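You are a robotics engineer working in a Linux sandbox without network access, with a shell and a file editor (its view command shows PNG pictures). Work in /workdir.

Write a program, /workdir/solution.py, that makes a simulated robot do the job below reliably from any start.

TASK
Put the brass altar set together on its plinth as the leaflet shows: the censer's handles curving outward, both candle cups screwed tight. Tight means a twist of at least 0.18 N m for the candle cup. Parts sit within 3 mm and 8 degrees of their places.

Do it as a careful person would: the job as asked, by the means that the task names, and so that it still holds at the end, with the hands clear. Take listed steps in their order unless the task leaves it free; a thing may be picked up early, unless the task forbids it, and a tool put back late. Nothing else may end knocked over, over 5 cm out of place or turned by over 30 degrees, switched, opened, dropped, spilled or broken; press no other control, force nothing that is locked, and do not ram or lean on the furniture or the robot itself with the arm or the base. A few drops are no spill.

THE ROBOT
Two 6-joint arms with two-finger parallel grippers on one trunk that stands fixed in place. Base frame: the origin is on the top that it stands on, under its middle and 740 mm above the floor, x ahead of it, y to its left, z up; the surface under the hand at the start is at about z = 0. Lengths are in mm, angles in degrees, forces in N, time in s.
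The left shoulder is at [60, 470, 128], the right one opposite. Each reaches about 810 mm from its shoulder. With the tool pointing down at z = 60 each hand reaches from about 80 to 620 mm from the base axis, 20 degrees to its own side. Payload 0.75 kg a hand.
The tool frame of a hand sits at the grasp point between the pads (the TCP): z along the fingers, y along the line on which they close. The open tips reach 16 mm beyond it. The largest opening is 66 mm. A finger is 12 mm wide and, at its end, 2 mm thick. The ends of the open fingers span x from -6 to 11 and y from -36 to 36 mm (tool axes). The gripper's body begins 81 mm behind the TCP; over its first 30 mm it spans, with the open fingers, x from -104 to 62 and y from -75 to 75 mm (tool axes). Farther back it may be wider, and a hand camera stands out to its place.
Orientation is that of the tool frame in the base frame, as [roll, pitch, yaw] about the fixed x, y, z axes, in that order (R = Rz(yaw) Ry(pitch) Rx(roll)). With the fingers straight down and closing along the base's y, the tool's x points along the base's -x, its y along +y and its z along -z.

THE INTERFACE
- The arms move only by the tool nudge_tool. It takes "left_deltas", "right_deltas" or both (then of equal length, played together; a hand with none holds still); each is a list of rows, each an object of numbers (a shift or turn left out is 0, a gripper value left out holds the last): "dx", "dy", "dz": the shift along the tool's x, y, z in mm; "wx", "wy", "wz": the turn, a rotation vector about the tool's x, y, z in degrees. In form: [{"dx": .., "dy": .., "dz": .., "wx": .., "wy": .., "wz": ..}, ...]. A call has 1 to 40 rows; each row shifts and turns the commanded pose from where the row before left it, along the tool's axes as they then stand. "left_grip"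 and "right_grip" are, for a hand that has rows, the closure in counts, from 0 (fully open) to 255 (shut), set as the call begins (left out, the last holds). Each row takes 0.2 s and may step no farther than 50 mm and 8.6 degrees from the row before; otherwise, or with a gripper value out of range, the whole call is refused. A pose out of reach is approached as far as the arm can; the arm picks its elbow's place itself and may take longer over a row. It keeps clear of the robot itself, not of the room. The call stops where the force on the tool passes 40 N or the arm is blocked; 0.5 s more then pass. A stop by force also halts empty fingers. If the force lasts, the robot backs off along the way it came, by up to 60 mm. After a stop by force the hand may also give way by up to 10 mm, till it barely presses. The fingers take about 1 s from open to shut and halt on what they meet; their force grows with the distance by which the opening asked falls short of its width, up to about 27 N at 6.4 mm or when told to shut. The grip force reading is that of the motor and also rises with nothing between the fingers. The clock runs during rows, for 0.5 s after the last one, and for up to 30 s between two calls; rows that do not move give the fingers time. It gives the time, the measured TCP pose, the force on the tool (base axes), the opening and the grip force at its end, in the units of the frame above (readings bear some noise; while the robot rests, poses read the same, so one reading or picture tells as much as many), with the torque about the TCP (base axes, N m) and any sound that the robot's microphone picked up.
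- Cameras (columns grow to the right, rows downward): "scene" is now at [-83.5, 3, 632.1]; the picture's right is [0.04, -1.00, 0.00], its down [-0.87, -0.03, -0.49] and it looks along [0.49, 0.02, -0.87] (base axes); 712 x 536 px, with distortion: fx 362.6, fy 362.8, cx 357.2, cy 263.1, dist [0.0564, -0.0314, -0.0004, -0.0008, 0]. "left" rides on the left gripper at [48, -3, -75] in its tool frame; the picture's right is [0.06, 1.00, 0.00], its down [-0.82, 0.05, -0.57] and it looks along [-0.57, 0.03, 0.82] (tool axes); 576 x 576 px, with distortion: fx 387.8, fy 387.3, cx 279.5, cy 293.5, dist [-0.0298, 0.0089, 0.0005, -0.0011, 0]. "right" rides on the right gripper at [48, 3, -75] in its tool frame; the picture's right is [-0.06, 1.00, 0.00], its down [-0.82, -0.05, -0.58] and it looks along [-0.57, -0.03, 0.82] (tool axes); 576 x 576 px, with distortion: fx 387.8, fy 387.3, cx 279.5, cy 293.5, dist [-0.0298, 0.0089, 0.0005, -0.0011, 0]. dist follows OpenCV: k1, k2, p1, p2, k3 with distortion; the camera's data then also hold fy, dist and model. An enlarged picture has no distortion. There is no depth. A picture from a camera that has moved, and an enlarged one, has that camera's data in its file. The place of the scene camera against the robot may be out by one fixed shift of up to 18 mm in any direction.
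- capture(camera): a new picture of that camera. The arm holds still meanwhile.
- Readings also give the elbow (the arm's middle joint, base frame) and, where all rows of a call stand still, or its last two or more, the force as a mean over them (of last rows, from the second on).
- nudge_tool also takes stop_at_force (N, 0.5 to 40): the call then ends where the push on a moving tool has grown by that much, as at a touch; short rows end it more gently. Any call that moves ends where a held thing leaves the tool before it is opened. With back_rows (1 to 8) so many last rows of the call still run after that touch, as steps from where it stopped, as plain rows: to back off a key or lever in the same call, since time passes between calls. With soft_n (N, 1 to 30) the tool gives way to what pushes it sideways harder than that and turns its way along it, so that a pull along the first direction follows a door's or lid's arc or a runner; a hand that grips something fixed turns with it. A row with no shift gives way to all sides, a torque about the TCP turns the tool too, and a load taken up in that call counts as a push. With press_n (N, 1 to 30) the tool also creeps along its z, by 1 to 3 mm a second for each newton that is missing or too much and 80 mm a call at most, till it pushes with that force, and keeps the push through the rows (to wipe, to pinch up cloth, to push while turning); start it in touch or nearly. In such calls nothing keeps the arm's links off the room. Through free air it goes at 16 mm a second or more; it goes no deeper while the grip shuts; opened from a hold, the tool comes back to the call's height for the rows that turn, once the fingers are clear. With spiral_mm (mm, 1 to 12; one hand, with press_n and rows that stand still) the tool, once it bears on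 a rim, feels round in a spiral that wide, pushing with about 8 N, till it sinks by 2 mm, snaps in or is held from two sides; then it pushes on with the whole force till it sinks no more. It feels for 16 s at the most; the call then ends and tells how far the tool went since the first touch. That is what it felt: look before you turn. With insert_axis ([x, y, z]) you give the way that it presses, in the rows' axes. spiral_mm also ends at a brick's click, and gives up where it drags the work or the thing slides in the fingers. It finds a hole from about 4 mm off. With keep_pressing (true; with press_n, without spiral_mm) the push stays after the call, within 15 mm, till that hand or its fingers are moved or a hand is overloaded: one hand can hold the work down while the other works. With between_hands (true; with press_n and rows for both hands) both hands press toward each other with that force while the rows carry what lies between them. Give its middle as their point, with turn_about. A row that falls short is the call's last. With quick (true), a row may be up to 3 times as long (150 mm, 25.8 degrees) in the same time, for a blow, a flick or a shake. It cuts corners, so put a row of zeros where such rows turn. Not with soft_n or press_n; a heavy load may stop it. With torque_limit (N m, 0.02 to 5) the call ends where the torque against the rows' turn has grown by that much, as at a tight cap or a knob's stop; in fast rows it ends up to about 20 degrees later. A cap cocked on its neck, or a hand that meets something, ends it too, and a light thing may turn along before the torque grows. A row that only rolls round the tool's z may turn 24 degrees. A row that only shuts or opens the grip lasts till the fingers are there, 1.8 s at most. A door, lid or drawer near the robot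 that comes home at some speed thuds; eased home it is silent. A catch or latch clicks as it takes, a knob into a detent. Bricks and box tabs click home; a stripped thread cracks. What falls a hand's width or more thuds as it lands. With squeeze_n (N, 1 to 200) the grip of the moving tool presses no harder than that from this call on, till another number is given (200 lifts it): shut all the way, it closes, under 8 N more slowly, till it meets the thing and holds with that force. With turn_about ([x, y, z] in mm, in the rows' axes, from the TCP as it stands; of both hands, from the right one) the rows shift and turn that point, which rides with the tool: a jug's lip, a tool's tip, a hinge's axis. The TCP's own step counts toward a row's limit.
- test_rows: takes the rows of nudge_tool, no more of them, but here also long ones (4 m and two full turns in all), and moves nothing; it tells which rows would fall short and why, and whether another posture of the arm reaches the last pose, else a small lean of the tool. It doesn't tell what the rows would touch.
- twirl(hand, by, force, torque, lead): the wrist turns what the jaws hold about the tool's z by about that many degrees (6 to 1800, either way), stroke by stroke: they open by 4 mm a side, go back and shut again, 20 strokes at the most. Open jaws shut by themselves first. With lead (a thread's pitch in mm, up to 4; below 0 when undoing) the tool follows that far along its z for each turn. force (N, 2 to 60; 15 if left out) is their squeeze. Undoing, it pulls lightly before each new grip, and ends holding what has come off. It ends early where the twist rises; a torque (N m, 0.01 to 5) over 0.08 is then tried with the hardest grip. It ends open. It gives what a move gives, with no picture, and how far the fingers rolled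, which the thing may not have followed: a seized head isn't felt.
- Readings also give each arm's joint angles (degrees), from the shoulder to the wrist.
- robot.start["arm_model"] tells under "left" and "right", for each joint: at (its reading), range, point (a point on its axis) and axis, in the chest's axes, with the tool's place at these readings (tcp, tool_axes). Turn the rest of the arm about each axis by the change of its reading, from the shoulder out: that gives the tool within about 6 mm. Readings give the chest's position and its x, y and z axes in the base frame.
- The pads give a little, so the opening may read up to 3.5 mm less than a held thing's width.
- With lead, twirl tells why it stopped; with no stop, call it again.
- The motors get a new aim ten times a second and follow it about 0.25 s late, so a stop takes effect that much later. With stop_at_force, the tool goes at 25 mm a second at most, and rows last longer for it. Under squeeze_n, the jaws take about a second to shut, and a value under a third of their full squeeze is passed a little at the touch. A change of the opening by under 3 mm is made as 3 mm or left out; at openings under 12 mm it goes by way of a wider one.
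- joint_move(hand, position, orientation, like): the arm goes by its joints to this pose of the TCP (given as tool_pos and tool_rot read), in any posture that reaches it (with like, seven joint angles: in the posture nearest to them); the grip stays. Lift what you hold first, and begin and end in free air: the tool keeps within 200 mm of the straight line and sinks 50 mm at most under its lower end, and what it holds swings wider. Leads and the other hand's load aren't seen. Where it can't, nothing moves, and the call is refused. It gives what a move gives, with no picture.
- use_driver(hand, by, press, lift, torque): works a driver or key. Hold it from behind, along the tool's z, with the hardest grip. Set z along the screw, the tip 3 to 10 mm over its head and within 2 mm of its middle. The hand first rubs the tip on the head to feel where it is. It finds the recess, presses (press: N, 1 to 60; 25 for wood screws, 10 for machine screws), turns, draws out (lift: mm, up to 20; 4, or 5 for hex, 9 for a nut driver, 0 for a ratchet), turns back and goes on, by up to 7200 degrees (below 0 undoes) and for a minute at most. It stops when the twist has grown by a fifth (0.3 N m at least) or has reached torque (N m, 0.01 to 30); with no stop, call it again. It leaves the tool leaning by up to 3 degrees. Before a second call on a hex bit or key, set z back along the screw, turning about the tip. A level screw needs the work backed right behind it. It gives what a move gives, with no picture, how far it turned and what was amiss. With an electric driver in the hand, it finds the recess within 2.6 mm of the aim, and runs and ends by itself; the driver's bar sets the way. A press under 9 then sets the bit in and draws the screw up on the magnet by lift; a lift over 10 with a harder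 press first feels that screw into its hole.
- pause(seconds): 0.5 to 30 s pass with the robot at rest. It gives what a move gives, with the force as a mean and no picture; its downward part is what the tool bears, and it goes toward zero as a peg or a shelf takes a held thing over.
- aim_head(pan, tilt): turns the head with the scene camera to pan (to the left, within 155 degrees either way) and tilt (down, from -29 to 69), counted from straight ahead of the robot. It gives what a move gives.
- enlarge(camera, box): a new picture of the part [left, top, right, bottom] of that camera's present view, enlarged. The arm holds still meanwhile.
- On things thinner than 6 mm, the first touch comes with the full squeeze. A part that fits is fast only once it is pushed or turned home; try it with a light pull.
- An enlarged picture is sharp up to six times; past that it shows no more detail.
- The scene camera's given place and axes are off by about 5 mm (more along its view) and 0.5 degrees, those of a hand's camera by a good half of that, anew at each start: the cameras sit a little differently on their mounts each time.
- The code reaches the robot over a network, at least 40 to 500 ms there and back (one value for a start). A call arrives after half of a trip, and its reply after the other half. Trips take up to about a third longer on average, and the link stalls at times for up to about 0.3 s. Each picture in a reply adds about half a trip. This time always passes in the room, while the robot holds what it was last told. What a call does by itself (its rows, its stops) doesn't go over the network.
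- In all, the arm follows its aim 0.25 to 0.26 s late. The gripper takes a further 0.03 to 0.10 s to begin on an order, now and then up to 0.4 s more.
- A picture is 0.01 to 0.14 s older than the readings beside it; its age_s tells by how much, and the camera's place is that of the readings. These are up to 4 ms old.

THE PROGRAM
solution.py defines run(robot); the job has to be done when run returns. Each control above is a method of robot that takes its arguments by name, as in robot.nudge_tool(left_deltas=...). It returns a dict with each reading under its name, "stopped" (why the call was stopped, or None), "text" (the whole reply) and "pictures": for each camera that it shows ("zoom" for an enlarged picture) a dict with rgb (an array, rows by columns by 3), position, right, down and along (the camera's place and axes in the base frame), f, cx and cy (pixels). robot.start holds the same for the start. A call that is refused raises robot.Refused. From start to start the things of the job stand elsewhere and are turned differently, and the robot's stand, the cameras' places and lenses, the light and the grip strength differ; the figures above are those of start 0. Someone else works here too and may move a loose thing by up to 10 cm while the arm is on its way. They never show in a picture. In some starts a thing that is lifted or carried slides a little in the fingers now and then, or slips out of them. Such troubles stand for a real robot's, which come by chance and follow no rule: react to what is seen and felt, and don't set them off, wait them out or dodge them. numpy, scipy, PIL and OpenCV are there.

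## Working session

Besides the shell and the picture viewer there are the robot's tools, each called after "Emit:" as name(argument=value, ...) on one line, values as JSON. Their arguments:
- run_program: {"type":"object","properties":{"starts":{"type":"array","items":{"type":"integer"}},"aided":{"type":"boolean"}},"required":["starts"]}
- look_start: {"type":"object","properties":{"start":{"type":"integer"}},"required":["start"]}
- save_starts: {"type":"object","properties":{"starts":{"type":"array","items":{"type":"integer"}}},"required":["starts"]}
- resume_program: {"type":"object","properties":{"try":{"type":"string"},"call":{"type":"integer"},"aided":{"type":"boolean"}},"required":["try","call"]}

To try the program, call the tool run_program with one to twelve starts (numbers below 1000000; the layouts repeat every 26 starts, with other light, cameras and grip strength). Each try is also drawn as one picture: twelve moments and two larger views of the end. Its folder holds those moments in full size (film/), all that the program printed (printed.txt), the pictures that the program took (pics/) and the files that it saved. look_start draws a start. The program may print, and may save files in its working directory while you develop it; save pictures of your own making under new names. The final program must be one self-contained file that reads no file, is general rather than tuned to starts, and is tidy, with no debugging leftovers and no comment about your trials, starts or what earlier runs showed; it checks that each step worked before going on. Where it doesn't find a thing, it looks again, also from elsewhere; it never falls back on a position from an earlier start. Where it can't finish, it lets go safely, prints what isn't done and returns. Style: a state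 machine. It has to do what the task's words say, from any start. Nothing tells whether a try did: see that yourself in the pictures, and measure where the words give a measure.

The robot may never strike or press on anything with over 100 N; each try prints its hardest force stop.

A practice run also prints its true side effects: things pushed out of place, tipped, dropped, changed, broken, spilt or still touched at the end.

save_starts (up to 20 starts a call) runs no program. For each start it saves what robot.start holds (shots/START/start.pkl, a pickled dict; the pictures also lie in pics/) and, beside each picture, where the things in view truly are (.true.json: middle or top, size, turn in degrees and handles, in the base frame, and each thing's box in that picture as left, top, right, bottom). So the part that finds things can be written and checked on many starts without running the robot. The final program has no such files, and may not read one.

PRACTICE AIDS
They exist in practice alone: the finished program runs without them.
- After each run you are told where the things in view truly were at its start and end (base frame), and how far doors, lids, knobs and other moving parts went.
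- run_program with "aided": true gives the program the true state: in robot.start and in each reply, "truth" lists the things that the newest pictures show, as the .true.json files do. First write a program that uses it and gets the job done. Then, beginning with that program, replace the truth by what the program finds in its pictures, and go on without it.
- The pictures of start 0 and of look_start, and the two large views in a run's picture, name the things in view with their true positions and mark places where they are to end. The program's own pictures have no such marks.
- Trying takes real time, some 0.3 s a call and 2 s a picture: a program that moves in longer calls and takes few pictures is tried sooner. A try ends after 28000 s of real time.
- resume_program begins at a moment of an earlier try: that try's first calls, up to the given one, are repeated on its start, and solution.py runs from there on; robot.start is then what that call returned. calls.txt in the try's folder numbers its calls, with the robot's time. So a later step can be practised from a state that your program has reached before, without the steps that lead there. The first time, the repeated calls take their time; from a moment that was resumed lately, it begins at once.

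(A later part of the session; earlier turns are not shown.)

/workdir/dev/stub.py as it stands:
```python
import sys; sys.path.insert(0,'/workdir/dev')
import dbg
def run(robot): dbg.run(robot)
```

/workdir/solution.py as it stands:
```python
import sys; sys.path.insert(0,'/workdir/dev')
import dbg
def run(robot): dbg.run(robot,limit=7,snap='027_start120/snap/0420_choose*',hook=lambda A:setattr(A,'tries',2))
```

```bash
cd /workdir/dev && export OMP_NUM_THREADS=1 OPENBLAS_NUM_THREADS=1 && cat rp.py && cat dbg.py && timeout 200 python rp.py 020_start66 0012_survey 2>&1 | tail -40
```

```text
"""Replays one state of a run offline from its snapshot, with the recorded replies: rp.py RUN snapname"""
from dbg import *
class Replay:
    Refused=KeyboardInterrupt
    def __init__(s,run,n):
        s.log=pickle.load(open(run+'/log.pkl','rb')); base=int(sorted(os.listdir(run+'/snap'))[0][:4]); s.i=n-base
        fs=sorted(glob.glob(run+'/pics/*.png'),key=lambda f:int(os.path.basename(f).split('_')[0])); idx=[i for i,e in enumerate(s.log) if e[0] in('capture','enlarge')]
        s.files=dict(zip(idx,fs[-len(idx):]))
    def __getattr__(s,name):
        def g(**k):
            while s.log[s.i][0]!=name:
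                if name not in('enlarge',) and s.log[s.i][0]=='enlarge': s.i+=1
                elif name=='enlarge': s.i-=1; print('  (no such enlargement)')
                else: raise SystemExit(f'{name} vs {s.log[s.i][0]}')
            r=dict(s.log[s.i][2])
            if s.i in s.files:
                f=s.files[s.i]; p=json.load(open(f[:-3]+'json')); p['rgb']=cv2.imread(f)[...,::-1]; r['pictures']={f.split('_')[-1][:-4]:p}
            s.i+=1; return r
        return g
def replay(run,snap):
    run=sorted(glob.glob('/workdir/runs/'+run+'*'))[0]; f=sorted(glob.glob(run+'/snap/'+snap+'*'))[0]
    return load(f,Replay(run,int(os.path.basename(f)[:4])))
if __name__=='__main__':
    ims=[]; _r=World.rate; _a=World.add_fitted; last=[]
    def add_fitted(s,view,g):
        t,f=_a(s,view,g); last[:]=[f1(t.middle),'tilt %.0f'%angle_between(t.world[:3,2],UP),draw(view,s.bodies,[t])]; return t,f
    def rate(s,view,g):
        o=_r(s,view,g); print('      guess',short(g.kind),'%.2f -> %.2f'%(g.score,o),*last[:2]); ims.append(last[2]); return o
    World.rate=rate; World.add_fitted=add_fitted
    for snap in sys.argv[2:]:
        A,state=replay(sys.argv[1],snap); print(snap,state); print(getattr(A,state)())
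    if ims: sheet(ims[:12],'/tmp/x.png',4,400,.8)
"""Runs the machine with a record of each look (overlay pictures in dbg/), snapshots and resumption."""
from u import *
import os,traceback,glob
import g_machine as G
from g_machine import *
from log import Recorder
Move.__new__.__defaults__=(40.0,)
def short(k): return k.name.split()[-1]
KINDS=PARTS+[PLINTH,BLOCK,LEAFLET]
SHARED={**{'k'+k.name:k for k in KINDS},**{'m'+k.name:k.mesh for k in KINDS},'hand':HAND,'base':ARM_BASE,'up':UPPER_LINK,'fore':FORE_LINK,'pole':CAMERA_POLE,'polem':CAMERA_POLE.mesh,
  **{'f%d'%i:m for i,m in enumerate(FINGER_ENDS+FINGER_ROOTS)}}
IDS={id(v):k for k,v in SHARED.items()}
class P(pickle.Pickler):
    def persistent_id(s,o):
        if isinstance(o,Recorder): return 'robot'
        if isinstance(o,(Fit,View)) or type(o).__name__ in('function','method'): return 'none'
        if isinstance(o,np.ndarray) and o.ndim==3 and o.shape[0]>400 and o.dtype==np.uint8: return 'img%d,%d'%o.shape[:2]
        return IDS.get(id(o))
class U(pickle.Unpickler):
    robot=None
    def persistent_load(s,k):
        if k.startswith('img'): return np.zeros(tuple(map(int,k[3:].split(',')))+(3,),np.uint8)
        return s.robot if k=='robot' else None if k=='none' else SHARED[k]
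def load(path,robot=None):
    u=U(open(path,'rb')); u.robot=robot; A,state=u.load()
    for o,k in((A,'step'),(A,'carry'),(A,'hand_over'),(A.world,'look')): vars(o).pop(k,None)
    return A,state
def name(b): return short(b.kind) if hasattr(b,'kind') else 'finger'
def mkview(frame,png,focal,centre):
    v=View.__new__(View); v.rgb=cv2.imdecode(np.frombuffer(png,np.uint8),1).astype(np.float32); v.focal,v.centre,v.frame,v.camera=focal,centre,frame,frame; v.size=np.array(v.rgb.shape[1::-1]); return v
def prior(run,n=None):
    f=run if n is None else sorted(glob.glob(f'/workdir/runs/{run}*'))[0]+'/see/%03d.prior'%n
    w,views,watched,a=U(open(f,'rb')).load(); vars(w).pop('look',None)
    return w,[mkview(*v) for v in views],watched,a
def f1(v): return '['+' '.join('%.1f'%x for x in np.ravel(v))+']'
FIT=[None]; _fit=Fit.__init__
def fit_logged(s,*a,**k): FIT[0]=s; _fit(s,*a,**k)
Fit.__init__=fit_logged
_ident=World.identify
def ident_logged(s,view,blob,kinds):
    t=_ident(s,view,blob,kinds)
    print('   found',f"{short(t.kind)} q{t.quality:.2f} {f1(t.middle)} tilt {angle_between(t.world[:3,2],UP):.0f}" if t else f'nothing at {f1(view.on_level(blob.mean(0),20))} n{len(blob)}'); return t
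World.identify=ident_logged
_forget=World.forget
def forget_logged(s,t): print('   forget',short(t.kind),f1(t.middle)); _forget(s,t)
World.forget=forget_logged
_shut=Assembly.shut_on
def shut_logged(s,arm,width):
    try: _shut(s,arm,width)
    finally: print('      shut',arm.opening,'of',width,'force',arm.reply[arm.side+'_grasp_force'])
Assembly.shut_on=shut_logged
_seat=Assembly.look_at_seat
def seat_logged(s,*a,**k):
    o=_seat(s,*a,**k); print('      offset',f1(o)); return o
Assembly.look_at_seat=seat_logged
_glide=Arm.glide
def glide_logged(s,goal,pace=4.,free=True,**k):
    a=s.pose; _glide(s,goal,pace,free,**k); p=s.load.T[:3,3] if s.load else PINCH
    if not free: print('      push',f1(apply(goal,p)-apply(a,p)),'miss',f1(apply(s.pose,p)-apply(goal,p)),'F',f1(s.reply[s.side+'_force']))
Arm.glide=glide_logged
def instrument(robot,limit=None,snap=None):
    for d in('dbg','snap','see'): os.makedirs(d,exist_ok=True)
    robot=Recorder(robot); base=0; state=None
    if snap:
        A,state=load(snap,robot); base=int(os.path.basename(snap)[:4])
    else: A=Assembly(robot)
    w=A.world; count=[0]; t0=time.time(); look=w.look
    def logged(views,watched,*a,**k):
        watched=list(watched); count[0]+=1
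        P(open(f'see/{count[0]:03d}.prior','wb')).dump((w,[(v.frame,cv2.imencode('.png',v.rgb.clip(0,255).round().astype(np.uint8))[1].tobytes(),v.focal,v.centre) for v in views],watched,a))
        t=time.time(); ok=look(views,watched,*a,**k); f=FIT[0]
        txt=' '.join(f"{name(b)}:"+'/'.join('%d'%(100*f.agreement(b,v)[0]) if f.agreement(b,v)[1] else '-' for v in views) for b in ok)
        bad=[name(b) for b in watched if b not in ok and any(v.shows(b) for v in views)]
        print(f"   look {count[0]} s{f.surprise if f else 0:.1f} {txt}",('NOT '+' '.join(bad)) if bad else '')
        for i,v in enumerate(views):
            cv2.imwrite(f'dbg/{count[0]:03d}_{i}.jpg',draw(v,w.bodies,[b for b in watched if v.shows(b)])[...,::-1],[1,93])
        pickle.dump([[(IDS[id(b.mesh)],inverse(v.frame.world)@b.world,b in ok) for b in w.bodies] for v in views],open(f'see/{count[0]:03d}.post','wb'))
        return ok
    w.look=logged
    seq=A.seq=[]
    def step(fn):
        t=fn.__name__; extra=''
        if t in('reach','carry','set_down','hand_over') and A.moves:
            extra=' '.join(f"{m.action[:4]}:{m.arm.side[0]}{angle_between(m.tool_pose[:3,2],-UP):.0f}" for m in A.moves)+' '+str(A.moves[-1].subject)
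        n=base+len(robot.log)
        print(f"[{n} {robot.clock:.0f}s {time.time()-t0:.0f}r] {t} {extra}",flush=True)
        P(open(f'snap/{n:04d}_{t}.pkl','wb')).dump((A,t))
        for e in robot.log[:-3]: e[2].pop('pictures',None)
        if limit and t=='choose' and len(w.seated)>=limit: raise SystemExit
        k=len(A.twists)
        def guarded():
            try: return fn()
            except Trouble as e: seq.append(f'{n}:{e}' if 'DROP' in str(e) else f'!{n}:{t}:{str(e)[:70]}'); raise
            except Exception as e: traceback.print_exc(file=sys.stdout,limit=-4); seq.append(f'!!{n}:{t}:{e!r}'[:100]); raise
        guarded.__name__=t
        nxt=Assembly.step(A,guarded)
        if t=='screw': print('      twist',' '.join('%d'%round(100*x) for x in A.twists[k:]))
        if t=='reach_for_cup' and A.stroke: print('      stroke',A.stroke.arm.side,'lean %.0f'%angle_between(A.stroke.grasp[:3,2],-UP),A.stroke.first,A.stroke.last)
        if t in('search','set_down') or t=='reach' and nxt==A.survey or t=='insert' and A.attempts in(3,6,9): seq.append(f'{n}:{t}')
        if t=='screw' and A.hard_strokes: seq.append('tw'+'/'.join('%d'%round(100*x) for x in A.twists[max(k,len(A.twists)-4):]))
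        return nxt
    A.step=step
    return A,robot,state
def run(robot,limit=None,snap=None,hook=None,quiet=1):
    out=sys.stdout; sys.stdout=open('trace.txt','w')
    A,robot,state=instrument(robot,limit,glob.glob('/workdir/runs/'+snap)[0] if snap else None)
    try:
        if hook: state=hook(A) or state
        state=getattr(A,state or 'begin')
        while state: state=A.step(state)
    except SystemExit: pass
    except Exception: traceback.print_exc(file=sys.stdout,limit=-4)
    pickle.dump([(n,k,{x:y for x,y in r.items() if x!='pictures'}) for n,k,r in robot.log],open('log.pkl','wb'))
    sys.stdout.close(); sys.stdout=out
    print('; '.join(A.seq)[:1100])
    for l in open('trace.txt').readlines()[-quiet:]: print(l.rstrip()[:160])
def dropper(seed,share=1.0,kinds=None,most=70):
    """Practice only: lets parts fall on their way, tilted at random, once each."""
    rng=np.random.default_rng(seed); left={short(k):k.count for k in PARTS if not kinds or short(k) in kinds}
    def hook(A):
        for st in('carry','hand_over'):
            def state(orig=getattr(A,st)):
                arm,k=A.arm,short(A.part.kind)
                if left.get(k,0)>0:
                    left[k]-=1
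                    if rng.random()<share:
                        A.park(A.other(arm)); room=Room(A.world,arm)
                        for _ in range(60):
                            T=blend(arm.pose,A.moves[0].tool_pose,rng.uniform(0,.7)); T[2,3]=rng.uniform(90,170)
                            a=rng.uniform(0,6.3); T[:3,:3]=rot(np.array([np.cos(a),np.sin(a),0])*rng.uniform(0,most))@T[:3,:3]
                            if strain(arm.solve(T))<3 and room.in_transit(T)>22: break
                        else: return orig()
                        A.travel(arm,T); arm.grip(66); arm.follow([arm.joints]*3); arm.grip(0); raise Trouble('DROP '+k)
                return orig()
            state.__name__=st; setattr(A,st,state)
    return hook
      guess dish 1.89 -> 0.87 [575.2 514.9 8.2] tilt 180
   found dish q0.88 [569.0 510.3 8.0] tilt 0
      guess handle 1.61 -> 0.87 [126.1 -189.5 5.9] tilt 90
      guess handle 1.25 -> 0.58 [123.9 -196.4 6.5] tilt 70
      guess handle 1.19 -> 0.46 [125.5 -193.1 12.8] tilt 59
      guess handle 1.16 -> 0.55 [117.6 -193.9 17.1] tilt 89
      guess stem 1.01 -> 0.37 [131.8 -192.7 12.8] tilt 91
   found handle q0.87 [126.1 -189.5 5.9] tilt 90
      guess cup 1.65 -> 0.93 [142.7 309.9 12.9] tilt 76
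      guess cup 1.37 -> 0.53 [140.5 308.0 12.9] tilt 76
      guess cup 1.36 -> 0.48 [139.9 309.1 12.9] tilt 76
      guess cup 1.35 -> 0.49 [138.7 306.7 19.0] tilt 175
      guess stem 1.22 -> 0.42 [137.8 306.0 14.1] tilt 97
      guess stem 1.22 -> 0.47 [131.1 302.8 17.9] tilt 106
   found cup q0.93 [142.7 309.9 12.9] tilt 76
      guess handle 1.75 -> 0.87 [368.5 -218.2 5.8] tilt 90
      guess handle 1.66 -> 0.70 [368.3 -219.2 6.5] tilt 70
      guess handle 1.37 -> 0.48 [371.3 -217.9 8.0] tilt 68
   found handle q0.87 [368.5 -218.2 5.8] tilt 90
      guess stem 1.72 -> 0.92 [339.2 360.6 28.0] tilt 0
      guess cup 1.37 -> 0.47 [342.3 363.9 12.9] tilt 76
      guess stem 1.58 -> 0.73 [350.0 371.3 12.7] tilt 93
      guess stem 1.55 -> 0.74 [350.4 370.0 12.8] tilt 88
      guess cup 1.38 -> 0.52 [353.0 372.7 19.2] tilt 174
   found stem q0.92 [339.2 360.6 28.0] tilt 0
      guess stem 1.57 -> 0.89 [186.5 144.0 28.0] tilt 0
      guess cup 1.39 -> 0.55 [193.4 147.1 18.0] tilt 0
      guess cup 1.38 -> 0.42 [193.2 149.2 12.9] tilt 76
      guess cup 1.31 -> 0.46 [197.0 149.2 12.9] tilt 76
      guess cup 1.46 -> 0.60 [197.4 148.9 18.7] tilt 177
      guess stem 1.20 -> 0.46 [196.3 149.0 14.6] tilt 98
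      guess stem 1.18 -> 0.37 [200.8 152.5 12.8] tilt 90
   found stem q0.89 [186.5 144.0 28.0] tilt 0
      guess cup 1.70 -> 0.94 [227.3 62.0 12.9] tilt 76
      guess stem 1.57 -> 0.54 [215.1 60.0 28.1] tilt 1
      guess cup 1.42 -> 0.53 [213.3 60.2 18.0] tilt 0
      guess cup 1.35 -> 0.52 [224.1 60.8 12.9] tilt 76
      guess cup 1.51 -> 0.62 [221.9 61.3 18.8] tilt 176
   found cup q0.94 [227.3 62.0 12.9] tilt 76
<bound method Assembly.calibrate of <g_machine.Assembly object at 0x7fe7eebd9940>>
```

```bash
cd /workdir/dev && export OMP_NUM_THREADS=1 OPENBLAS_NUM_THREADS=1 && timeout 200 python rp.py 020_start66 0012_survey 2>&1 | head -48
```

```text
0012_survey survey
      guess plinth 1.84 -> 0.97 [422.1 102.3 15.0] tilt 0
   found plinth q0.97 [422.1 102.3 15.0] tilt 0
      guess block 1.58 -> 0.89 [468.5 -178.0 12.0] tilt 0
   found block q0.89 [468.5 -178.0 12.0] tilt 0
      guess bowl 1.85 -> 0.92 [261.7 -74.8 36.1] tilt 0
      guess bowl 1.60 -> 0.59 [284.1 -77.6 29.5] tilt 59
      guess bowl 1.54 -> 0.48 [273.8 -75.6 28.6] tilt 75
      guess bowl 1.54 -> 0.50 [279.1 -70.8 40.0] tilt 175
      guess bowl 1.45 -> 0.49 [266.5 -77.3 28.6] tilt 78
   found bowl q0.92 [261.7 -74.8 36.1] tilt 0
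      guess stand 1.75 -> 0.94 [207.3 224.4 19.1] tilt 0
      guess stand 1.69 -> 0.71 [196.7 216.0 21.7] tilt 175
      guess stand 1.38 -> 0.47 [203.5 222.5 26.2] tilt 115
      guess stand 1.37 -> 0.46 [195.3 219.3 31.1] tilt 120
   found stand q0.94 [207.3 224.4 19.1] tilt 0
      guess lid 0.65 -> 0.37 [408.7 368.3 30.2] tilt 0
      guess foot 0.65 -> 0.28 [377.7 365.6 54.5] tilt 0
      guess stand 0.56 -> 0.18 [430.8 375.9 19.0] tilt 0
      guess handle 0.60 -> 0.15 [435.0 397.2 6.1] tilt 70
      guess foot 0.57 -> 0.46 [400.2 362.5 29.6] tilt 89
      guess handle 0.56 -> 0.11 [428.7 397.4 6.1] tilt 70
      guess stem 0.56 -> 0.13 [429.5 393.0 12.8] tilt 94
      guess foot 0.76 -> 0.31 [377.0 368.4 61.2] tilt 19
      guess handle 0.73 -> 0.18 [421.0 390.4 22.5] tilt 126
      guess foot 0.73 -> 0.33 [392.8 373.5 44.2] tilt 72
      guess handle 0.72 -> 0.15 [423.8 387.8 33.1] tilt 18
   found nothing at [446.3 370.0 20.0] n434
      guess handle 0.58 -> 0.17 [291.2 498.9 5.8] tilt 90
      guess handle 0.57 -> 0.18 [309.5 512.8 5.8] tilt 90
      guess handle 0.56 -> 0.18 [291.5 499.1 5.8] tilt 90
      guess lid 0.56 -> 0.13 [320.9 527.9 30.2] tilt 0
      guess handle 0.68 -> 0.18 [312.2 503.4 15.9] tilt 90
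      guess lid 0.63 -> 0.14 [330.3 507.1 22.0] tilt 135
      guess handle 0.62 -> 0.17 [291.0 498.6 6.1] tilt 70
      guess stem 0.60 -> 0.14 [325.1 508.7 12.8] tilt 94
      guess handle 0.75 -> 0.19 [293.7 486.2 30.7] tilt 126
      guess handle 0.74 -> 0.18 [317.5 505.1 15.3] tilt 90
      guess handle 0.73 -> 0.20 [302.6 490.9 29.5] tilt 36
      guess handle 0.72 -> 0.20 [284.5 483.1 30.5] tilt 18
   found nothing at [290.2 513.3 20.0] n398
      guess dish 1.89 -> 0.96 [472.6 -288.6 8.0] tilt 0
      guess dish 1.88 -> 0.87 [478.3 -291.7 8.2] tilt 180
   found dish q0.96 [472.6 -288.6 8.0] tilt 0
      guess foot 1.63 -> 0.87 [593.4 -181.3 54.6] tilt 0
      guess foot 1.32 -> 0.51 [608.7 -190.8 35.4] tilt 86
      guess foot 1.28 -> 0.49 [615.7 -195.4 18.8] tilt 103
      guess foot 1.24 -> 0.44 [530.1 -147.8 23.7] tilt 98
```

```bash
cd /workdir && cp dev/stub.py solution.py
```

```text
(no output)
```

Emit:
run_program(starts=[130,131,132,133,134,135,136,137,146,148,149,151])

```text
start 130: the program ran to its end; ended at 2118 s after 1302 calls; force stops 0; side effects: none; picture: runs/029_start130/film.png
truly, at the start (base frame, mm): altar plinth middle [420.0, 100.0, 15.0], turned -90.0 degrees; censer stand middle [151.0, 304.0, 19.0], turned 72.0 degrees; censer bowl middle [212.0, 77.0, 36.0], turned 46.0 degrees; censer lid middle [416.0, 400.0, 31.0], turned -174.0 degrees; censer handle middle [522.0, -101.0, 6.0], turned 143.0 degrees; candlestick foot middle [538.0, 372.0, 55.0], turned -16.0 degrees; candlestick stem middle [325.0, 80.0, 28.0], turned 75.0 degrees; drip dish middle [69.0, 273.0, 8.0], turned -179.0 degrees; censer handle middle [112.0, -69.0, 6.0], turned 169.0 degrees; candlestick foot middle [265.0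, -203.0, 55.0], turned 44.0 degrees; candlestick stem middle [273.0, -77.0, 28.0], turned 18.0 degrees; drip dish middle [257.0, -318.0, 8.0], turned -73.0 degrees; candle cup middle [340.0, 326.0, 13.0], turned -150.0 degrees; candle cup middle [389.0, -239.0, 13.0], turned -123.0 degrees; handle block middle [465.0, -180.0, 12.0], turned -90.0 degrees; altar set leaflet middle [659.0, 61.0, 133.0], turned -90.0 degrees
truly, at the end (base frame, mm): altar plinth middle [420.0, 100.0, 15.0], turned -90.0 degrees; censer stand middle [420.0, 100.0, 43.0], turned 90.0 degrees; censer bowl middle [420.0, 100.0, 86.0], turned -90.0 degrees; censer lid middle [420.0, 100.0, 146.0], turned 90.0 degrees; censer handle middle [419.0, 30.0, 122.0], turned -90.0 degrees; candlestick foot middle [421.0, 235.0, 79.0], turned -91.0 degrees; candlestick stem middle [421.0, 235.0, 86.0], turned -86.0 degrees; drip dish middle [420.0, 235.0, 122.0], turned 150.0 degrees; censer handle middle [419.0, 171.0, 122.0], turned 90.0 degrees; candlestick foot middle [420.0, -35.0, 79.0], turned -1.0 degrees; candlestick stem middle [419.0, -35.0, 86.0], turned -69.0 degrees; drip dish middle [419.0, -35.0, 122.0], turned -118.0 degrees; candle cup middle [421.0, 235.0, 140.0], turned -133.0 degrees; candle cup middle [420.0, -35.0, 140.0], turned -108.0 degrees; handle block middle [465.0, -180.0, 12.0], turned -90.0 degrees
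tw24/29/26; tw34; tw21/17/26/36; tw21/9/17/34
The altar set is together.

start 131: the program ran to its end; ended at 2174 s after 1282 calls; force stops 0; side effects: none; picture: runs/029_start131/film.png
truly, at the start (base frame, mm): altar plinth middle [433.0, 61.0, 15.0], turned -89.0 degrees; censer stand middle [110.0, 127.0, 19.0], turned 45.0 degrees; censer bowl middle [196.0, 0.0, 36.0], turned 147.0 degrees; censer lid middle [510.0, 345.0, 31.0], turned -144.0 degrees; censer handle middle [328.0, 95.0, 6.0], turned 91.0 degrees; candlestick foot middle [280.0, 185.0, 55.0], turned 120.0 degrees; candlestick stem middle [299.0, 362.0, 28.0], turned 48.0 degrees; drip dish middle [170.0, 221.0, 8.0], turned 103.0 degrees; censer handle middle [464.0, -353.0, 6.0], turned -74.0 degrees; candlestick foot middle [336.0, -199.0, 55.0], turned -148.0 degrees; candlestick stem middle [331.0, 309.0, 28.0], turned 1.0 degrees; drip dish middle [279.0, -289.0, 8.0], turned -173.0 degrees; candle cup middle [211.0, 366.0, 13.0], turned -12.0 degrees; candle cup middle [283.0, -95.0, 13.0], turned 102.0 degrees; handle block middle [415.0, -230.0, 12.0], turned -90.0 degrees; altar set leaflet middle [616.0, 52.0, 133.0], turned -88.0 degrees
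truly, at the end (base frame, mm): altar plinth middle [433.0, 61.0, 15.0], turned -89.0 degrees; censer stand middle [433.0, 61.0, 43.0], turned -89.0 degrees; censer bowl middle [434.0, 62.0, 86.0], turned 91.0 degrees; censer lid middle [434.0, 61.0, 146.0], turned 91.0 degrees; censer handle middle [435.0, -9.0, 122.0], turned -89.0 degrees; candlestick foot middle [432.0, 196.0, 79.0], turned 89.0 degrees; candlestick stem middle [434.0, -74.0, 86.0], turned -91.0 degrees; drip dish middle [432.0, 196.0, 122.0], turned 163.0 degrees; censer handle middle [432.0, 132.0, 122.0], turned 91.0 degrees; candlestick foot middle [435.0, -74.0, 79.0], turned 179.0 degrees; candlestick stem middle [432.0, 196.0, 86.0], turned -125.0 degrees; drip dish middle [434.0, -74.0, 122.0], turned 92.0 degrees; candle cup middle [432.0, 196.0, 140.0], turned 66.0 degrees; candle cup middle [435.0, -74.0, 140.0], turned -122.0 degrees; handle block middle [415.0, -230.0, 12.0], turned -90.0 degrees
458:set_down; tw14/25/23/23; tw21/27/33; 963:set_down; tw17/30/22/35; tw18/12/-3/42
The altar set is together.

start 132: the program ran to its end; ended at 1775 s after 1347 calls; force stops 0; side effects: none; picture: runs/029_start132/film.png
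truly, at the start (base frame, mm): altar plinth middle [420.0, 100.0, 15.0], turned -90.0 degrees; censer stand middle [227.0, 250.0, 19.0], turned 20.0 degrees; censer bowl middle [252.0, 11.0, 36.0], turned -97.0 degrees; censer lid middle [443.0, 525.0, 31.0], turned -176.0 degrees; censer handle middle [593.0, -200.0, 6.0], turned -56.0 degrees; candlestick foot middle [336.0, 421.0, 55.0], turned -103.0 degrees; candlestick stem middle [365.0, 346.0, 28.0], turned 128.0 degrees; drip dish middle [227.0, 376.0, 8.0], turned 13.0 degrees; censer handle middle [508.0, 13.0, 6.0], turned 157.0 degrees; candlestick foot middle [375.0, -245.0, 55.0], turned 3.0 degrees; candlestick stem middle [317.0, -165.0, 28.0], turned 120.0 degrees; drip dish middle [240.0, -343.0, 8.0], turned 48.0 degrees; candle cup middle [444.0, 328.0, 13.0], turned -166.0 degrees; candle cup middle [102.0, -160.0, 13.0], turned 144.0 degrees; handle block middle [465.0, -180.0, 12.0], turned -90.0 degrees
truly, at the end (base frame, mm): altar plinth middle [420.0, 100.0, 15.0], turned -90.0 degrees; censer stand middle [419.0, 100.0, 43.0], turned 90.0 degrees; censer bowl middle [419.0, 100.0, 86.0], turned -89.0 degrees; censer lid middle [420.0, 100.0, 146.0], turned 91.0 degrees; censer handle middle [421.0, 30.0, 122.0], turned -89.0 degrees; candlestick foot middle [420.0, 235.0, 79.0], turned 179.0 degrees; candlestick stem middle [420.0, 235.0, 86.0], turned -9.0 degrees; drip dish middle [420.0, 235.0, 122.0], turned 53.0 degrees; censer handle middle [417.0, 171.0, 122.0], turned 91.0 degrees; candlestick foot middle [420.0, -35.0, 79.0], turned -91.0 degrees; candlestick stem middle [420.0, -36.0, 86.0], turned 156.0 degrees; drip dish middle [419.0, -35.0, 122.0], turned -69.0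 degrees; candle cup middle [420.0, 235.0, 140.0], turned 28.0 degrees; candle cup middle [420.0, -35.0, 140.0], turned -120.0 degrees; handle block middle [465.0, -180.0, 12.0], turned -90.0 degrees
69:set_down; tw16/25/27/33; tw8/5/-2/36; tw3/25/27/36; tw8/8/30/38
The altar set is together.

start 133: the program ran to its end; ended at 1925 s after 1304 calls; force stops 0; side effects: none; picture: runs/029_start133/film.png
truly, at the start (base frame, mm): altar plinth middle [403.0, 135.0, 15.0], turned -89.0 degrees; censer stand middle [277.0, 316.0, 19.0], turned 82.0 degrees; censer bowl middle [264.0, 181.0, 36.0], turned -111.0 degrees; censer lid middle [459.0, 421.0, 31.0], turned 1.0 degrees; censer handle middle [601.0, -219.0, 6.0], turned 140.0 degrees; candlestick foot middle [185.0, 327.0, 55.0], turned -151.0 degrees; candlestick stem middle [463.0, 552.0, 28.0], turned -55.0 degrees; drip dish middle [266.0, 449.0, 8.0], turned 76.0 degrees; censer handle middle [173.0, 19.0, 6.0], turned 160.0 degrees; candlestick foot middle [380.0, -212.0, 55.0], turned -123.0 degrees; candlestick stem middle [64.0, -54.0, 28.0], turned -22.0 degrees; drip dish middle [385.0, -122.0, 8.0], turned 18.0 degrees; candle cup middle [353.0, 470.0, 13.0], turned -51.0 degrees; candle cup middle [295.0, -143.0, 13.0], turned 4.0 degrees; handle block middle [465.0, -130.0, 12.0], turned -90.0 degrees; altar set leaflet middle [669.0, 167.0, 133.0], turned -92.0 degrees
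truly, at the end (base frame, mm): altar plinth middle [403.0, 135.0, 15.0], turned -89.0 degrees; censer stand middle [403.0, 135.0, 43.0], turned -89.0 degrees; censer bowl middle [402.0, 135.0, 86.0], turned 92.0 degrees; censer lid middle [402.0, 135.0, 146.0], turned 92.0 degrees; censer handle middle [405.0, 64.0, 122.0], turned -88.0 degrees; candlestick foot middle [402.0, 270.0, 79.0], turned -91.0 degrees; candlestick stem middle [402.0, 270.0, 86.0], turned 157.0 degrees; drip dish middle [402.0, 270.0, 122.0], turned 90.0 degrees; censer handle middle [400.0, 205.0, 122.0], turned 92.0 degrees; candlestick foot middle [404.0, 0.0, 79.0], turned 179.0 degrees; candlestick stem middle [404.0, 0.0, 86.0], turned -54.0 degrees; drip dish middle [404.0, -1.0, 122.0], turned -88.0 degrees; candle cup middle [402.0, 270.0, 140.0], turned 178.0 degrees; candle cup middle [404.0, 0.0, 140.0], turned -106.0 degrees
!430:carry:the left arm was stopped: stopped in row 6 (left hand): the held thing; 558:reach; tw1/15/24/25; tw12/22/28/25; tw22/25/20/31; tw5/3/30/35
The altar set is together.

start 134: the program ran to its end; ended at 2078 s after 1390 calls; force stops 0; side effects: none; picture: runs/029_start134/film.png
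truly, at the start (base frame, mm): altar plinth middle [454.0, 97.0, 15.0], turned -89.0 degrees; censer stand middle [290.0, 242.0, 19.0], turned -118.0 degrees; censer bowl middle [301.0, 112.0, 36.0], turned -89.0 degrees; censer lid middle [510.0, 467.0, 31.0], turned 155.0 degrees; censer handle middle [543.0, -173.0, 6.0], turned -68.0 degrees; candlestick foot middle [173.0, 54.0, 55.0], turned 165.0 degrees; candlestick stem middle [448.0, 355.0, 28.0], turned 175.0 degrees; drip dish middle [193.0, 326.0, 8.0], turned -23.0 degrees; censer handle middle [376.0, -159.0, 12.0], turned -14.0 degrees; candlestick foot middle [283.0, -199.0, 55.0], turned -11.0 degrees; candlestick stem middle [209.0, -23.0, 28.0], turned -126.0 degrees; drip dish middle [650.0, -171.0, 8.0], turned -104.0 degrees; candle cup middle [349.0, 530.0, 13.0], turned -26.0 degrees; candle cup middle [482.0, -362.0, 13.0], turned 47.0 degrees; handle block middle [406.0, -183.0, 12.0], turned -90.0 degrees
truly, at the end (base frame, mm): altar plinth middle [454.0, 97.0, 15.0], turned -89.0 degrees; censer stand middle [453.0, 98.0, 43.0], turned -89.0 degrees; censer bowl middle [453.0, 98.0, 86.0], turned 91.0 degrees; censer lid middle [453.0, 99.0, 146.0], turned 91.0 degrees; censer handle middle [452.0, 169.0, 122.0], turned 91.0 degrees; candlestick foot middle [452.0, 232.0, 79.0], turned 0.0 degrees; candlestick stem middle [456.0, -38.0, 86.0], turned 142.0 degrees; drip dish middle [451.0, 232.0, 122.0], turned -97.0 degrees; censer handle middle [455.0, 28.0, 122.0], turned -89.0 degrees; candlestick foot middle [456.0, -38.0, 79.0], turned 0.0 degrees; candlestick stem middle [451.0, 232.0, 86.0], turned 114.0 degrees; drip dish middle [456.0, -38.0, 122.0], turned -132.0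 degrees; candle cup middle [452.0, 232.0, 140.0], turned -165.0 degrees; candle cup middle [456.0, -38.0, 140.0], turned 178.0 degrees; handle block middle [406.0, -183.0, 12.0], turned -90.0 degrees
!164:carry:the left arm was stopped: stopped in row 7 (left hand): the held thing; 405:set_down; tw20/26/28/32; tw9/23/35; tw35; tw27/42
The altar set is together.

start 135: the program ran to its end; ended at 2198 s after 1431 calls; force stops 0; side effects: none; picture: runs/029_start135/film.png
truly, at the start (base frame, mm): altar plinth middle [419.0, 122.0, 15.0], turned -93.0 degrees; censer stand middle [241.0, 175.0, 19.0], turned -13.0 degrees; censer bowl middle [245.0, 51.0, 36.0], turned -168.0 degrees; censer lid middle [410.0, 527.0, 31.0], turned -154.0 degrees; censer handle middle [521.0, 41.0, 6.0], turned -1.0 degrees; candlestick foot middle [416.0, 394.0, 55.0], turned 26.0 degrees; candlestick stem middle [186.0, 378.0, 28.0], turned 159.0 degrees; drip dish middle [148.0, 256.0, 8.0], turned -15.0 degrees; censer handle middle [566.0, -282.0, 6.0], turned 65.0 degrees; candlestick foot middle [287.0, -204.0, 55.0], turned 108.0 degrees; candlestick stem middle [390.0, -121.0, 28.0], turned 158.0 degrees; drip dish middle [355.0, -312.0, 8.0], turned 88.0 degrees; candle cup middle [573.0, 455.0, 13.0], turned -163.0 degrees; candle cup middle [443.0, -324.0, 13.0], turned 111.0 degrees; handle block middle [465.0, -180.0, 12.0], turned -90.0 degrees
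truly, at the end (base frame, mm): altar plinth middle [419.0, 122.0, 15.0], turned -93.0 degrees; censer stand middle [418.0, 122.0, 43.0], turned -93.0 degrees; censer bowl middle [418.0, 122.0, 86.0], turned -92.0 degrees; censer lid middle [418.0, 122.0, 146.0], turned -92.0 degrees; censer handle middle [416.0, 52.0, 122.0], turned -92.0 degrees; candlestick foot middle [427.0, 257.0, 79.0], turned -5.0 degrees; candlestick stem middle [427.0, 256.0, 86.0], turned -133.0 degrees; drip dish middle [427.0, 256.0, 122.0], turned -102.0 degrees; censer handle middle [421.0, 193.0, 122.0], turned 88.0 degrees; candlestick foot middle [411.0, -13.0, 79.0], turned 85.0 degrees; candlestick stem middle [412.0, -13.0, 86.0], turned -177.0 degrees; drip dish middle [412.0, -13.0, 122.0], turned 10.0 degrees; candle cup middle [427.0, 257.0, 140.0], turned -122.0 degrees; candle cup middle [411.0, -13.0, 140.0], turned -152.0 degrees; handle block middle [465.0, -180.0, 12.0], turned -90.0 degrees
72:set_down; !273:carry:the left arm was stopped: stopped in row 10 (left hand): the held thin; !412:hand_over:the right arm was stopped: stopped in row 19 (right hand): the held th; tw12/23/27/28; tw-2/16/27/36; !1077:set_down:the left arm was stopped: stopped in row 1 (left hand): the held thing; 1077:set_down; 1102:set_down; tw13/28/30/35; tw40
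The altar set is together.

start 136: the program ran to its end; ended at 2051 s after 1244 calls; force stops 0; side effects: none; picture: runs/029_start136/film.png
truly, at the start (base frame, mm): altar plinth middle [344.0, 121.0, 15.0], turned -94.0 degrees; censer stand middle [211.0, 198.0, 19.0], turned 179.0 degrees; censer bowl middle [138.0, -41.0, 36.0], turned -81.0 degrees; censer lid middle [398.0, 489.0, 31.0], turned 55.0 degrees; censer handle middle [263.0, -219.0, 6.0], turned -71.0 degrees; candlestick foot middle [267.0, 370.0, 55.0], turned 34.0 degrees; candlestick stem middle [135.0, 175.0, 28.0], turned -124.0 degrees; drip dish middle [29.0, 321.0, 8.0], turned -45.0 degrees; censer handle middle [361.0, -116.0, 6.0], turned -78.0 degrees; candlestick foot middle [498.0, -177.0, 55.0], turned 18.0 degrees; candlestick stem middle [83.0, -161.0, 28.0], turned -138.0 degrees; drip dish middle [237.0, -349.0, 8.0], turned -19.0 degrees; candle cup middle [234.0, 51.0, 13.0], turned 52.0 degrees; candle cup middle [274.0, -134.0, 13.0], turned 46.0 degrees; altar set leaflet middle [567.0, 155.0, 133.0], turned -92.0 degrees; handle block middle [400.0, -169.0, 12.0], turned -74.0 degrees
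truly, at the end (base frame, mm): altar plinth middle [344.0, 121.0, 15.0], turned -94.0 degrees; censer stand middle [345.0, 121.0, 43.0], turned 86.0 degrees; censer bowl middle [344.0, 121.0, 86.0], turned -94.0 degrees; censer lid middle [344.0, 122.0, 146.0], turned -95.0 degrees; censer handle middle [350.0, 192.0, 122.0], turned 86.0 degrees; candlestick foot middle [354.0, 256.0, 79.0], turned 84.0 degrees; candlestick stem middle [354.0, 256.0, 86.0], turned -177.0 degrees; drip dish middle [354.0, 256.0, 122.0], turned -109.0 degrees; censer handle middle [339.0, 51.0, 122.0], turned -94.0 degrees; candlestick foot middle [334.0, -13.0, 79.0], turned -96.0 degrees; candlestick stem middle [335.0, -13.0, 86.0], turned 165.0 degrees; drip dish middle [335.0, -13.0, 122.0], turned -67.0 degrees; candle cup middle [354.0, 256.0, 140.0], turned -138.0 degrees; candle cup middle [334.0, -14.0, 140.0], turned -92.0 degrees; handle block middle [400.0, -169.0, 12.0], turned -74.0 degrees
374:set_down; tw19/23/32/32; tw5/18/34; tw12/25/28/31; tw27/24/21
The altar set is together.

start 137: the program ran to its end; ended at 2267 s after 1255 calls; force stops 0; side effects: none; picture: runs/029_start137/film.png
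truly, at the start (base frame, mm): altar plinth middle [292.0, 133.0, 15.0], turned -83.0 degrees; censer stand middle [92.0, 171.0, 19.0], turned 62.0 degrees; censer bowl middle [117.0, -227.0, 36.0], turned -100.0 degrees; censer lid middle [461.0, 415.0, 31.0], turned -146.0 degrees; censer handle middle [417.0, -124.0, 6.0], turned -14.0 degrees; candlestick foot middle [306.0, 458.0, 55.0], turned 164.0 degrees; candlestick stem middle [135.0, 268.0, 28.0], turned -77.0 degrees; drip dish middle [-16.0, 269.0, 8.0], turned -87.0 degrees; censer handle middle [159.0, -36.0, 6.0], turned 25.0 degrees; candlestick foot middle [274.0, -158.0, 55.0], turned -49.0 degrees; candlestick stem middle [564.0, -226.0, 28.0], turned 151.0 degrees; drip dish middle [448.0, -224.0, 8.0], turned 179.0 degrees; candle cup middle [205.0, 416.0, 13.0], turned -130.0 degrees; candle cup middle [102.0, -107.0, 13.0], turned -40.0 degrees; handle block middle [365.0, -180.0, 12.0], turned -90.0 degrees; altar set leaflet middle [549.0, 100.0, 133.0], turned -90.0 degrees
truly, at the end (base frame, mm): altar plinth middle [293.0, 132.0, 15.0], turned -83.0 degrees; censer stand middle [292.0, 132.0, 43.0], turned 97.0 degrees; censer bowl middle [292.0, 131.0, 86.0], turned -83.0 degrees; censer lid middle [291.0, 132.0, 146.0], turned 97.0 degrees; censer handle middle [300.0, 61.0, 122.0], turned -83.0 degrees; candlestick foot middle [277.0, 267.0, 79.0], turned 5.0 degrees; candlestick stem middle [277.0, 267.0, 86.0], turned -118.0 degrees; drip dish middle [277.0, 266.0, 122.0], turned 92.0 degrees; censer handle middle [283.0, 201.0, 122.0], turned 97.0 degrees; candlestick foot middle [308.0, -2.0, 79.0], turned -85.0 degrees; candlestick stem middle [309.0, -1.0, 86.0],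 turned -160.0 degrees; drip dish middle [309.0, -1.0, 122.0], turned 90.0 degrees; candle cup middle [277.0, 267.0, 140.0], turned 156.0 degrees; candle cup middle [308.0, -2.0, 140.0], turned -85.0 degrees; handle block middle [365.0, -180.0, 12.0], turned -90.0 degrees
!188:grasp:the fingers have not closed on the censer bowl; tw12/14/20/33; tw34; tw2/3/28/39; tw17/32/40
The altar set is together.

start 146: the program ran to its end; ended at 1845 s after 1318 calls; force stops 0; side effects: none; picture: runs/029_start146/film.png
truly, at the start (base frame, mm): altar plinth middle [418.0, 17.0, 15.0], turned -88.0 degrees; censer stand middle [267.0, 213.0, 19.0], turned -108.0 degrees; censer bowl middle [266.0, -8.0, 36.0], turned 79.0 degrees; censer lid middle [496.0, 328.0, 31.0], turned 166.0 degrees; censer handle middle [281.0, -195.0, 6.0], turned -133.0 degrees; candlestick foot middle [91.0, 162.0, 55.0], turned -121.0 degrees; candlestick stem middle [183.0, 24.0, 28.0], turned 140.0 degrees; drip dish middle [199.0, 375.0, 8.0], turned 45.0 degrees; censer handle middle [667.0, -280.0, 6.0], turned -136.0 degrees; candlestick foot middle [538.0, -409.0, 55.0], turned -138.0 degrees; candlestick stem middle [162.0, -28.0, 28.0], turned 165.0 degrees; drip dish middle [295.0, -394.0, 8.0], turned -100.0 degrees; candle cup middle [308.0, 365.0, 13.0], turned 179.0 degrees; candle cup middle [139.0, -192.0, 13.0], turned 148.0 degrees; handle block middle [465.0, -280.0, 12.0], turned -90.0 degrees; altar set leaflet middle [637.0, 8.0, 133.0], turned -87.0 degrees
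truly, at the end (base frame, mm): altar plinth middle [418.0, 17.0, 15.0], turned -88.0 degrees; censer stand middle [417.0, 18.0, 43.0], turned -88.0 degrees; censer bowl middle [417.0, 18.0, 86.0], turned 92.0 degrees; censer lid middle [418.0, 17.0, 146.0], turned 92.0 degrees; censer handle middle [415.0, 89.0, 122.0], turned 92.0 degrees; candlestick foot middle [414.0, 152.0, 79.0], turned -89.0 degrees; candlestick stem middle [422.0, -118.0, 86.0], turned 143.0 degrees; drip dish middle [414.0, 152.0, 122.0], turned -148.0 degrees; censer handle middle [420.0, -52.0, 122.0], turned -88.0 degrees; candlestick foot middle [422.0, -118.0, 79.0], turned 91.0 degrees; candlestick stem middle [413.0, 152.0, 86.0], turned 36.0 degrees; drip dish middle [423.0, -117.0, 122.0], turned 157.0 degrees; candle cup middle [414.0, 152.0, 140.0], turned -149.0 degrees; candle cup middle [422.0, -118.0, 140.0], turned -134.0 degrees; handle block middle [465.0, -280.0, 12.0], turned -90.0 degrees
!347:hand_over:the censer handle is not where it is offered; !365:hand_over:the censer handle is not where it is offered; 385:set_down; tw23/26/28; tw9/29/30/38; tw2/22/27/32; tw15/12/2/34
The altar set is together.

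start 148: the program ran to its end; ended at 1997 s after 1276 calls; force stops 1, the hardest at 40 N; side effects: none; picture: runs/029_start148/film.png
truly, at the start (base frame, mm): altar plinth middle [361.0, 119.0, 15.0], turned -95.0 degrees; censer stand middle [180.0, 266.0, 19.0], turned 123.0 degrees; censer bowl middle [196.0, 101.0, 36.0], turned -93.0 degrees; censer lid middle [397.0, 457.0, 31.0], turned 134.0 degrees; censer handle middle [118.0, -266.0, 6.0], turned -145.0 degrees; candlestick foot middle [201.0, 480.0, 55.0], turned -4.0 degrees; candlestick stem middle [62.0, 155.0, 28.0], turned 142.0 degrees; drip dish middle [-49.0, 182.0, 8.0], turned -64.0 degrees; censer handle middle [224.0, -53.0, 6.0], turned -22.0 degrees; candlestick foot middle [9.0, -180.0, 55.0], turned 97.0 degrees; candlestick stem middle [134.0, -57.0, 28.0], turned 105.0 degrees; drip dish middle [333.0, -296.0, 8.0], turned 37.0 degrees; candle cup middle [74.0, 340.0, 13.0], turned -16.0 degrees; candle cup middle [268.0, -177.0, 13.0], turned -56.0 degrees; handle block middle [365.0, -180.0, 12.0], turned -90.0 degrees; altar set leaflet middle [554.0, 69.0, 133.0], turned -87.0 degrees
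truly, at the end (base frame, mm): altar plinth middle [361.0, 119.0, 15.0], turned -95.0 degrees; censer stand middle [361.0, 119.0, 43.0], turned 85.0 degrees; censer bowl middle [360.0, 119.0, 86.0], turned -95.0 degrees; censer lid middle [360.0, 119.0, 146.0], turned 85.0 degrees; censer handle middle [354.0, 49.0, 122.0], turned -95.0 degrees; candlestick foot middle [373.0, 253.0, 79.0], turned 84.0 degrees; candlestick stem middle [373.0, 253.0, 86.0], turned 16.0 degrees; drip dish middle [373.0, 253.0, 122.0], turned 15.0 degrees; censer handle middle [366.0, 190.0, 122.0], turned 85.0 degrees; candlestick foot middle [350.0, -16.0, 79.0], turned -6.0 degrees; candlestick stem middle [350.0, -17.0, 86.0], turned 32.0 degrees; drip dish middle [349.0, -16.0, 122.0], turned -57.0 degrees; candle cup middle [373.0, 253.0, 140.0], turned 167.0 degrees; candle cup middle [350.0, -16.0, 140.0], turned 161.0 degrees; handle block middle [365.0, -180.0, 12.0], turned -90.0 degrees
tw12/17/30/25; tw32; 925:set_down; !1180:screw:the left arm was stopped: stopped in row 3 (left hand): the force on t; tw21/23/29/32; tw14/9/9/38
The altar set is together.

start 149: the program ran to its end; ended at 1747 s after 1254 calls; force stops 0; side effects: none; picture: runs/029_start149/film.png
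truly, at the start (base frame, mm): altar plinth middle [390.0, 51.0, 15.0], turned -93.0 degrees; censer stand middle [115.0, 326.0, 19.0], turned -31.0 degrees; censer bowl middle [263.0, -23.0, 36.0], turned -107.0 degrees; censer lid middle [368.0, 314.0, 31.0], turned 87.0 degrees; censer handle middle [487.0, -173.0, 6.0], turned -178.0 degrees; candlestick foot middle [503.0, 363.0, 55.0], turned -154.0 degrees; candlestick stem middle [113.0, 146.0, 28.0], turned 27.0 degrees; drip dish middle [181.0, 225.0, 8.0], turned 30.0 degrees; censer handle middle [228.0, -233.0, 6.0], turned 163.0 degrees; candlestick foot middle [125.0, -153.0, 55.0], turned 168.0 degrees; candlestick stem middle [202.0, 118.0, 28.0], turned -179.0 degrees; drip dish middle [315.0, -229.0, 8.0], turned -108.0 degrees; candle cup middle [255.0, 351.0, 13.0], turned -108.0 degrees; candle cup middle [132.0, -301.0, 13.0], turned 63.0 degrees; handle block middle [415.0, -230.0, 12.0], turned -90.0 degrees
truly, at the end (base frame, mm): altar plinth middle [391.0, 51.0, 15.0], turned -93.0 degrees; censer stand middle [390.0, 51.0, 43.0], turned -93.0 degrees; censer bowl middle [390.0, 51.0, 86.0], turned -93.0 degrees; censer lid middle [391.0, 51.0, 146.0], turned 87.0 degrees; censer handle middle [387.0, -19.0, 122.0], turned -93.0 degrees; candlestick foot middle [398.0, 186.0, 79.0], turned 86.0 degrees; candlestick stem middle [397.0, 186.0, 86.0], turned -40.0 degrees; drip dish middle [397.0, 186.0, 122.0], turned -110.0 degrees; censer handle middle [394.0, 122.0, 122.0], turned 87.0 degrees; candlestick foot middle [383.0, -84.0, 79.0], turned 86.0 degrees; candlestick stem middle [384.0, -84.0, 86.0], turned -129.0 degrees; drip dish middle [383.0, -84.0, 122.0], turned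 178.0 degrees; candle cup middle [398.0, 186.0, 140.0], turned -167.0 degrees; candle cup middle [383.0, -84.0, 140.0], turned -130.0 degrees; handle block middle [415.0, -230.0, 12.0], turned -90.0 degrees
tw19/18/27/31; tw32; 927:set_down; tw15/22/25/29; tw5/5/9/32
The altar set is together.

start 151: the program ran to its end; ended at 2354 s after 1285 calls; force stops 0; side effects: none; picture: runs/029_start151/film.png
truly, at the start (base frame, mm): altar plinth middle [459.0, 68.0, 15.0], turned -94.0 degrees; censer stand middle [320.0, 165.0, 19.0], turned 4.0 degrees; censer bowl middle [318.0, 42.0, 36.0], turned 72.0 degrees; censer lid middle [499.0, 357.0, 31.0], turned -176.0 degrees; censer handle middle [221.0, -133.0, 6.0], turned 130.0 degrees; candlestick foot middle [197.0, 36.0, 55.0], turned -78.0 degrees; candlestick stem middle [211.0, 116.0, 28.0], turned 19.0 degrees; drip dish middle [193.0, 198.0, 8.0], turned 41.0 degrees; censer handle middle [582.0, -279.0, 6.0], turned 145.0 degrees; candlestick foot middle [137.0, -181.0, 55.0], turned 79.0 degrees; candlestick stem middle [560.0, -174.0, 28.0], turned 38.0 degrees; drip dish middle [264.0, -239.0, 8.0], turned 8.0 degrees; candle cup middle [238.0, 282.0, 13.0], turned 37.0 degrees; candle cup middle [317.0, -97.0, 13.0], turned -36.0 degrees; handle block middle [465.0, -230.0, 12.0], turned -90.0 degrees; altar set leaflet middle [668.0, 78.0, 133.0], turned -90.0 degrees
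truly, at the end (base frame, mm): altar plinth middle [459.0, 68.0, 15.0], turned -94.0 degrees; censer stand middle [459.0, 68.0, 43.0], turned 87.0 degrees; censer bowl middle [459.0, 68.0, 86.0], turned 86.0 degrees; censer lid middle [459.0, 67.0, 146.0], turned 86.0 degrees; censer handle middle [464.0, 138.0, 122.0], turned 86.0 degrees; candlestick foot middle [468.0, 203.0, 79.0], turned 175.0 degrees; candlestick stem middle [468.0, 202.0, 86.0], turned -103.0 degrees; drip dish middle [467.0, 202.0, 122.0], turned 143.0 degrees; censer handle middle [454.0, -3.0, 122.0], turned -94.0 degrees; candlestick foot middle [450.0, -67.0, 79.0], turned 175.0 degrees; candlestick stem middle [450.0, -67.0, 86.0], turned 31.0 degrees; drip dish middle [450.0, -67.0, 122.0], turned -45.0 degrees; candle cup middle [468.0, 203.0, 140.0], turned 54.0 degrees; candle cup middle [450.0, -67.0, 140.0], turned -168.0 degrees; handle block middle [465.0, -230.0, 12.0], turned -90.0 degrees
tw7/23/25/23; tw27/28/22; tw21/25/25/32; tw30/36
The altar set is together.
```

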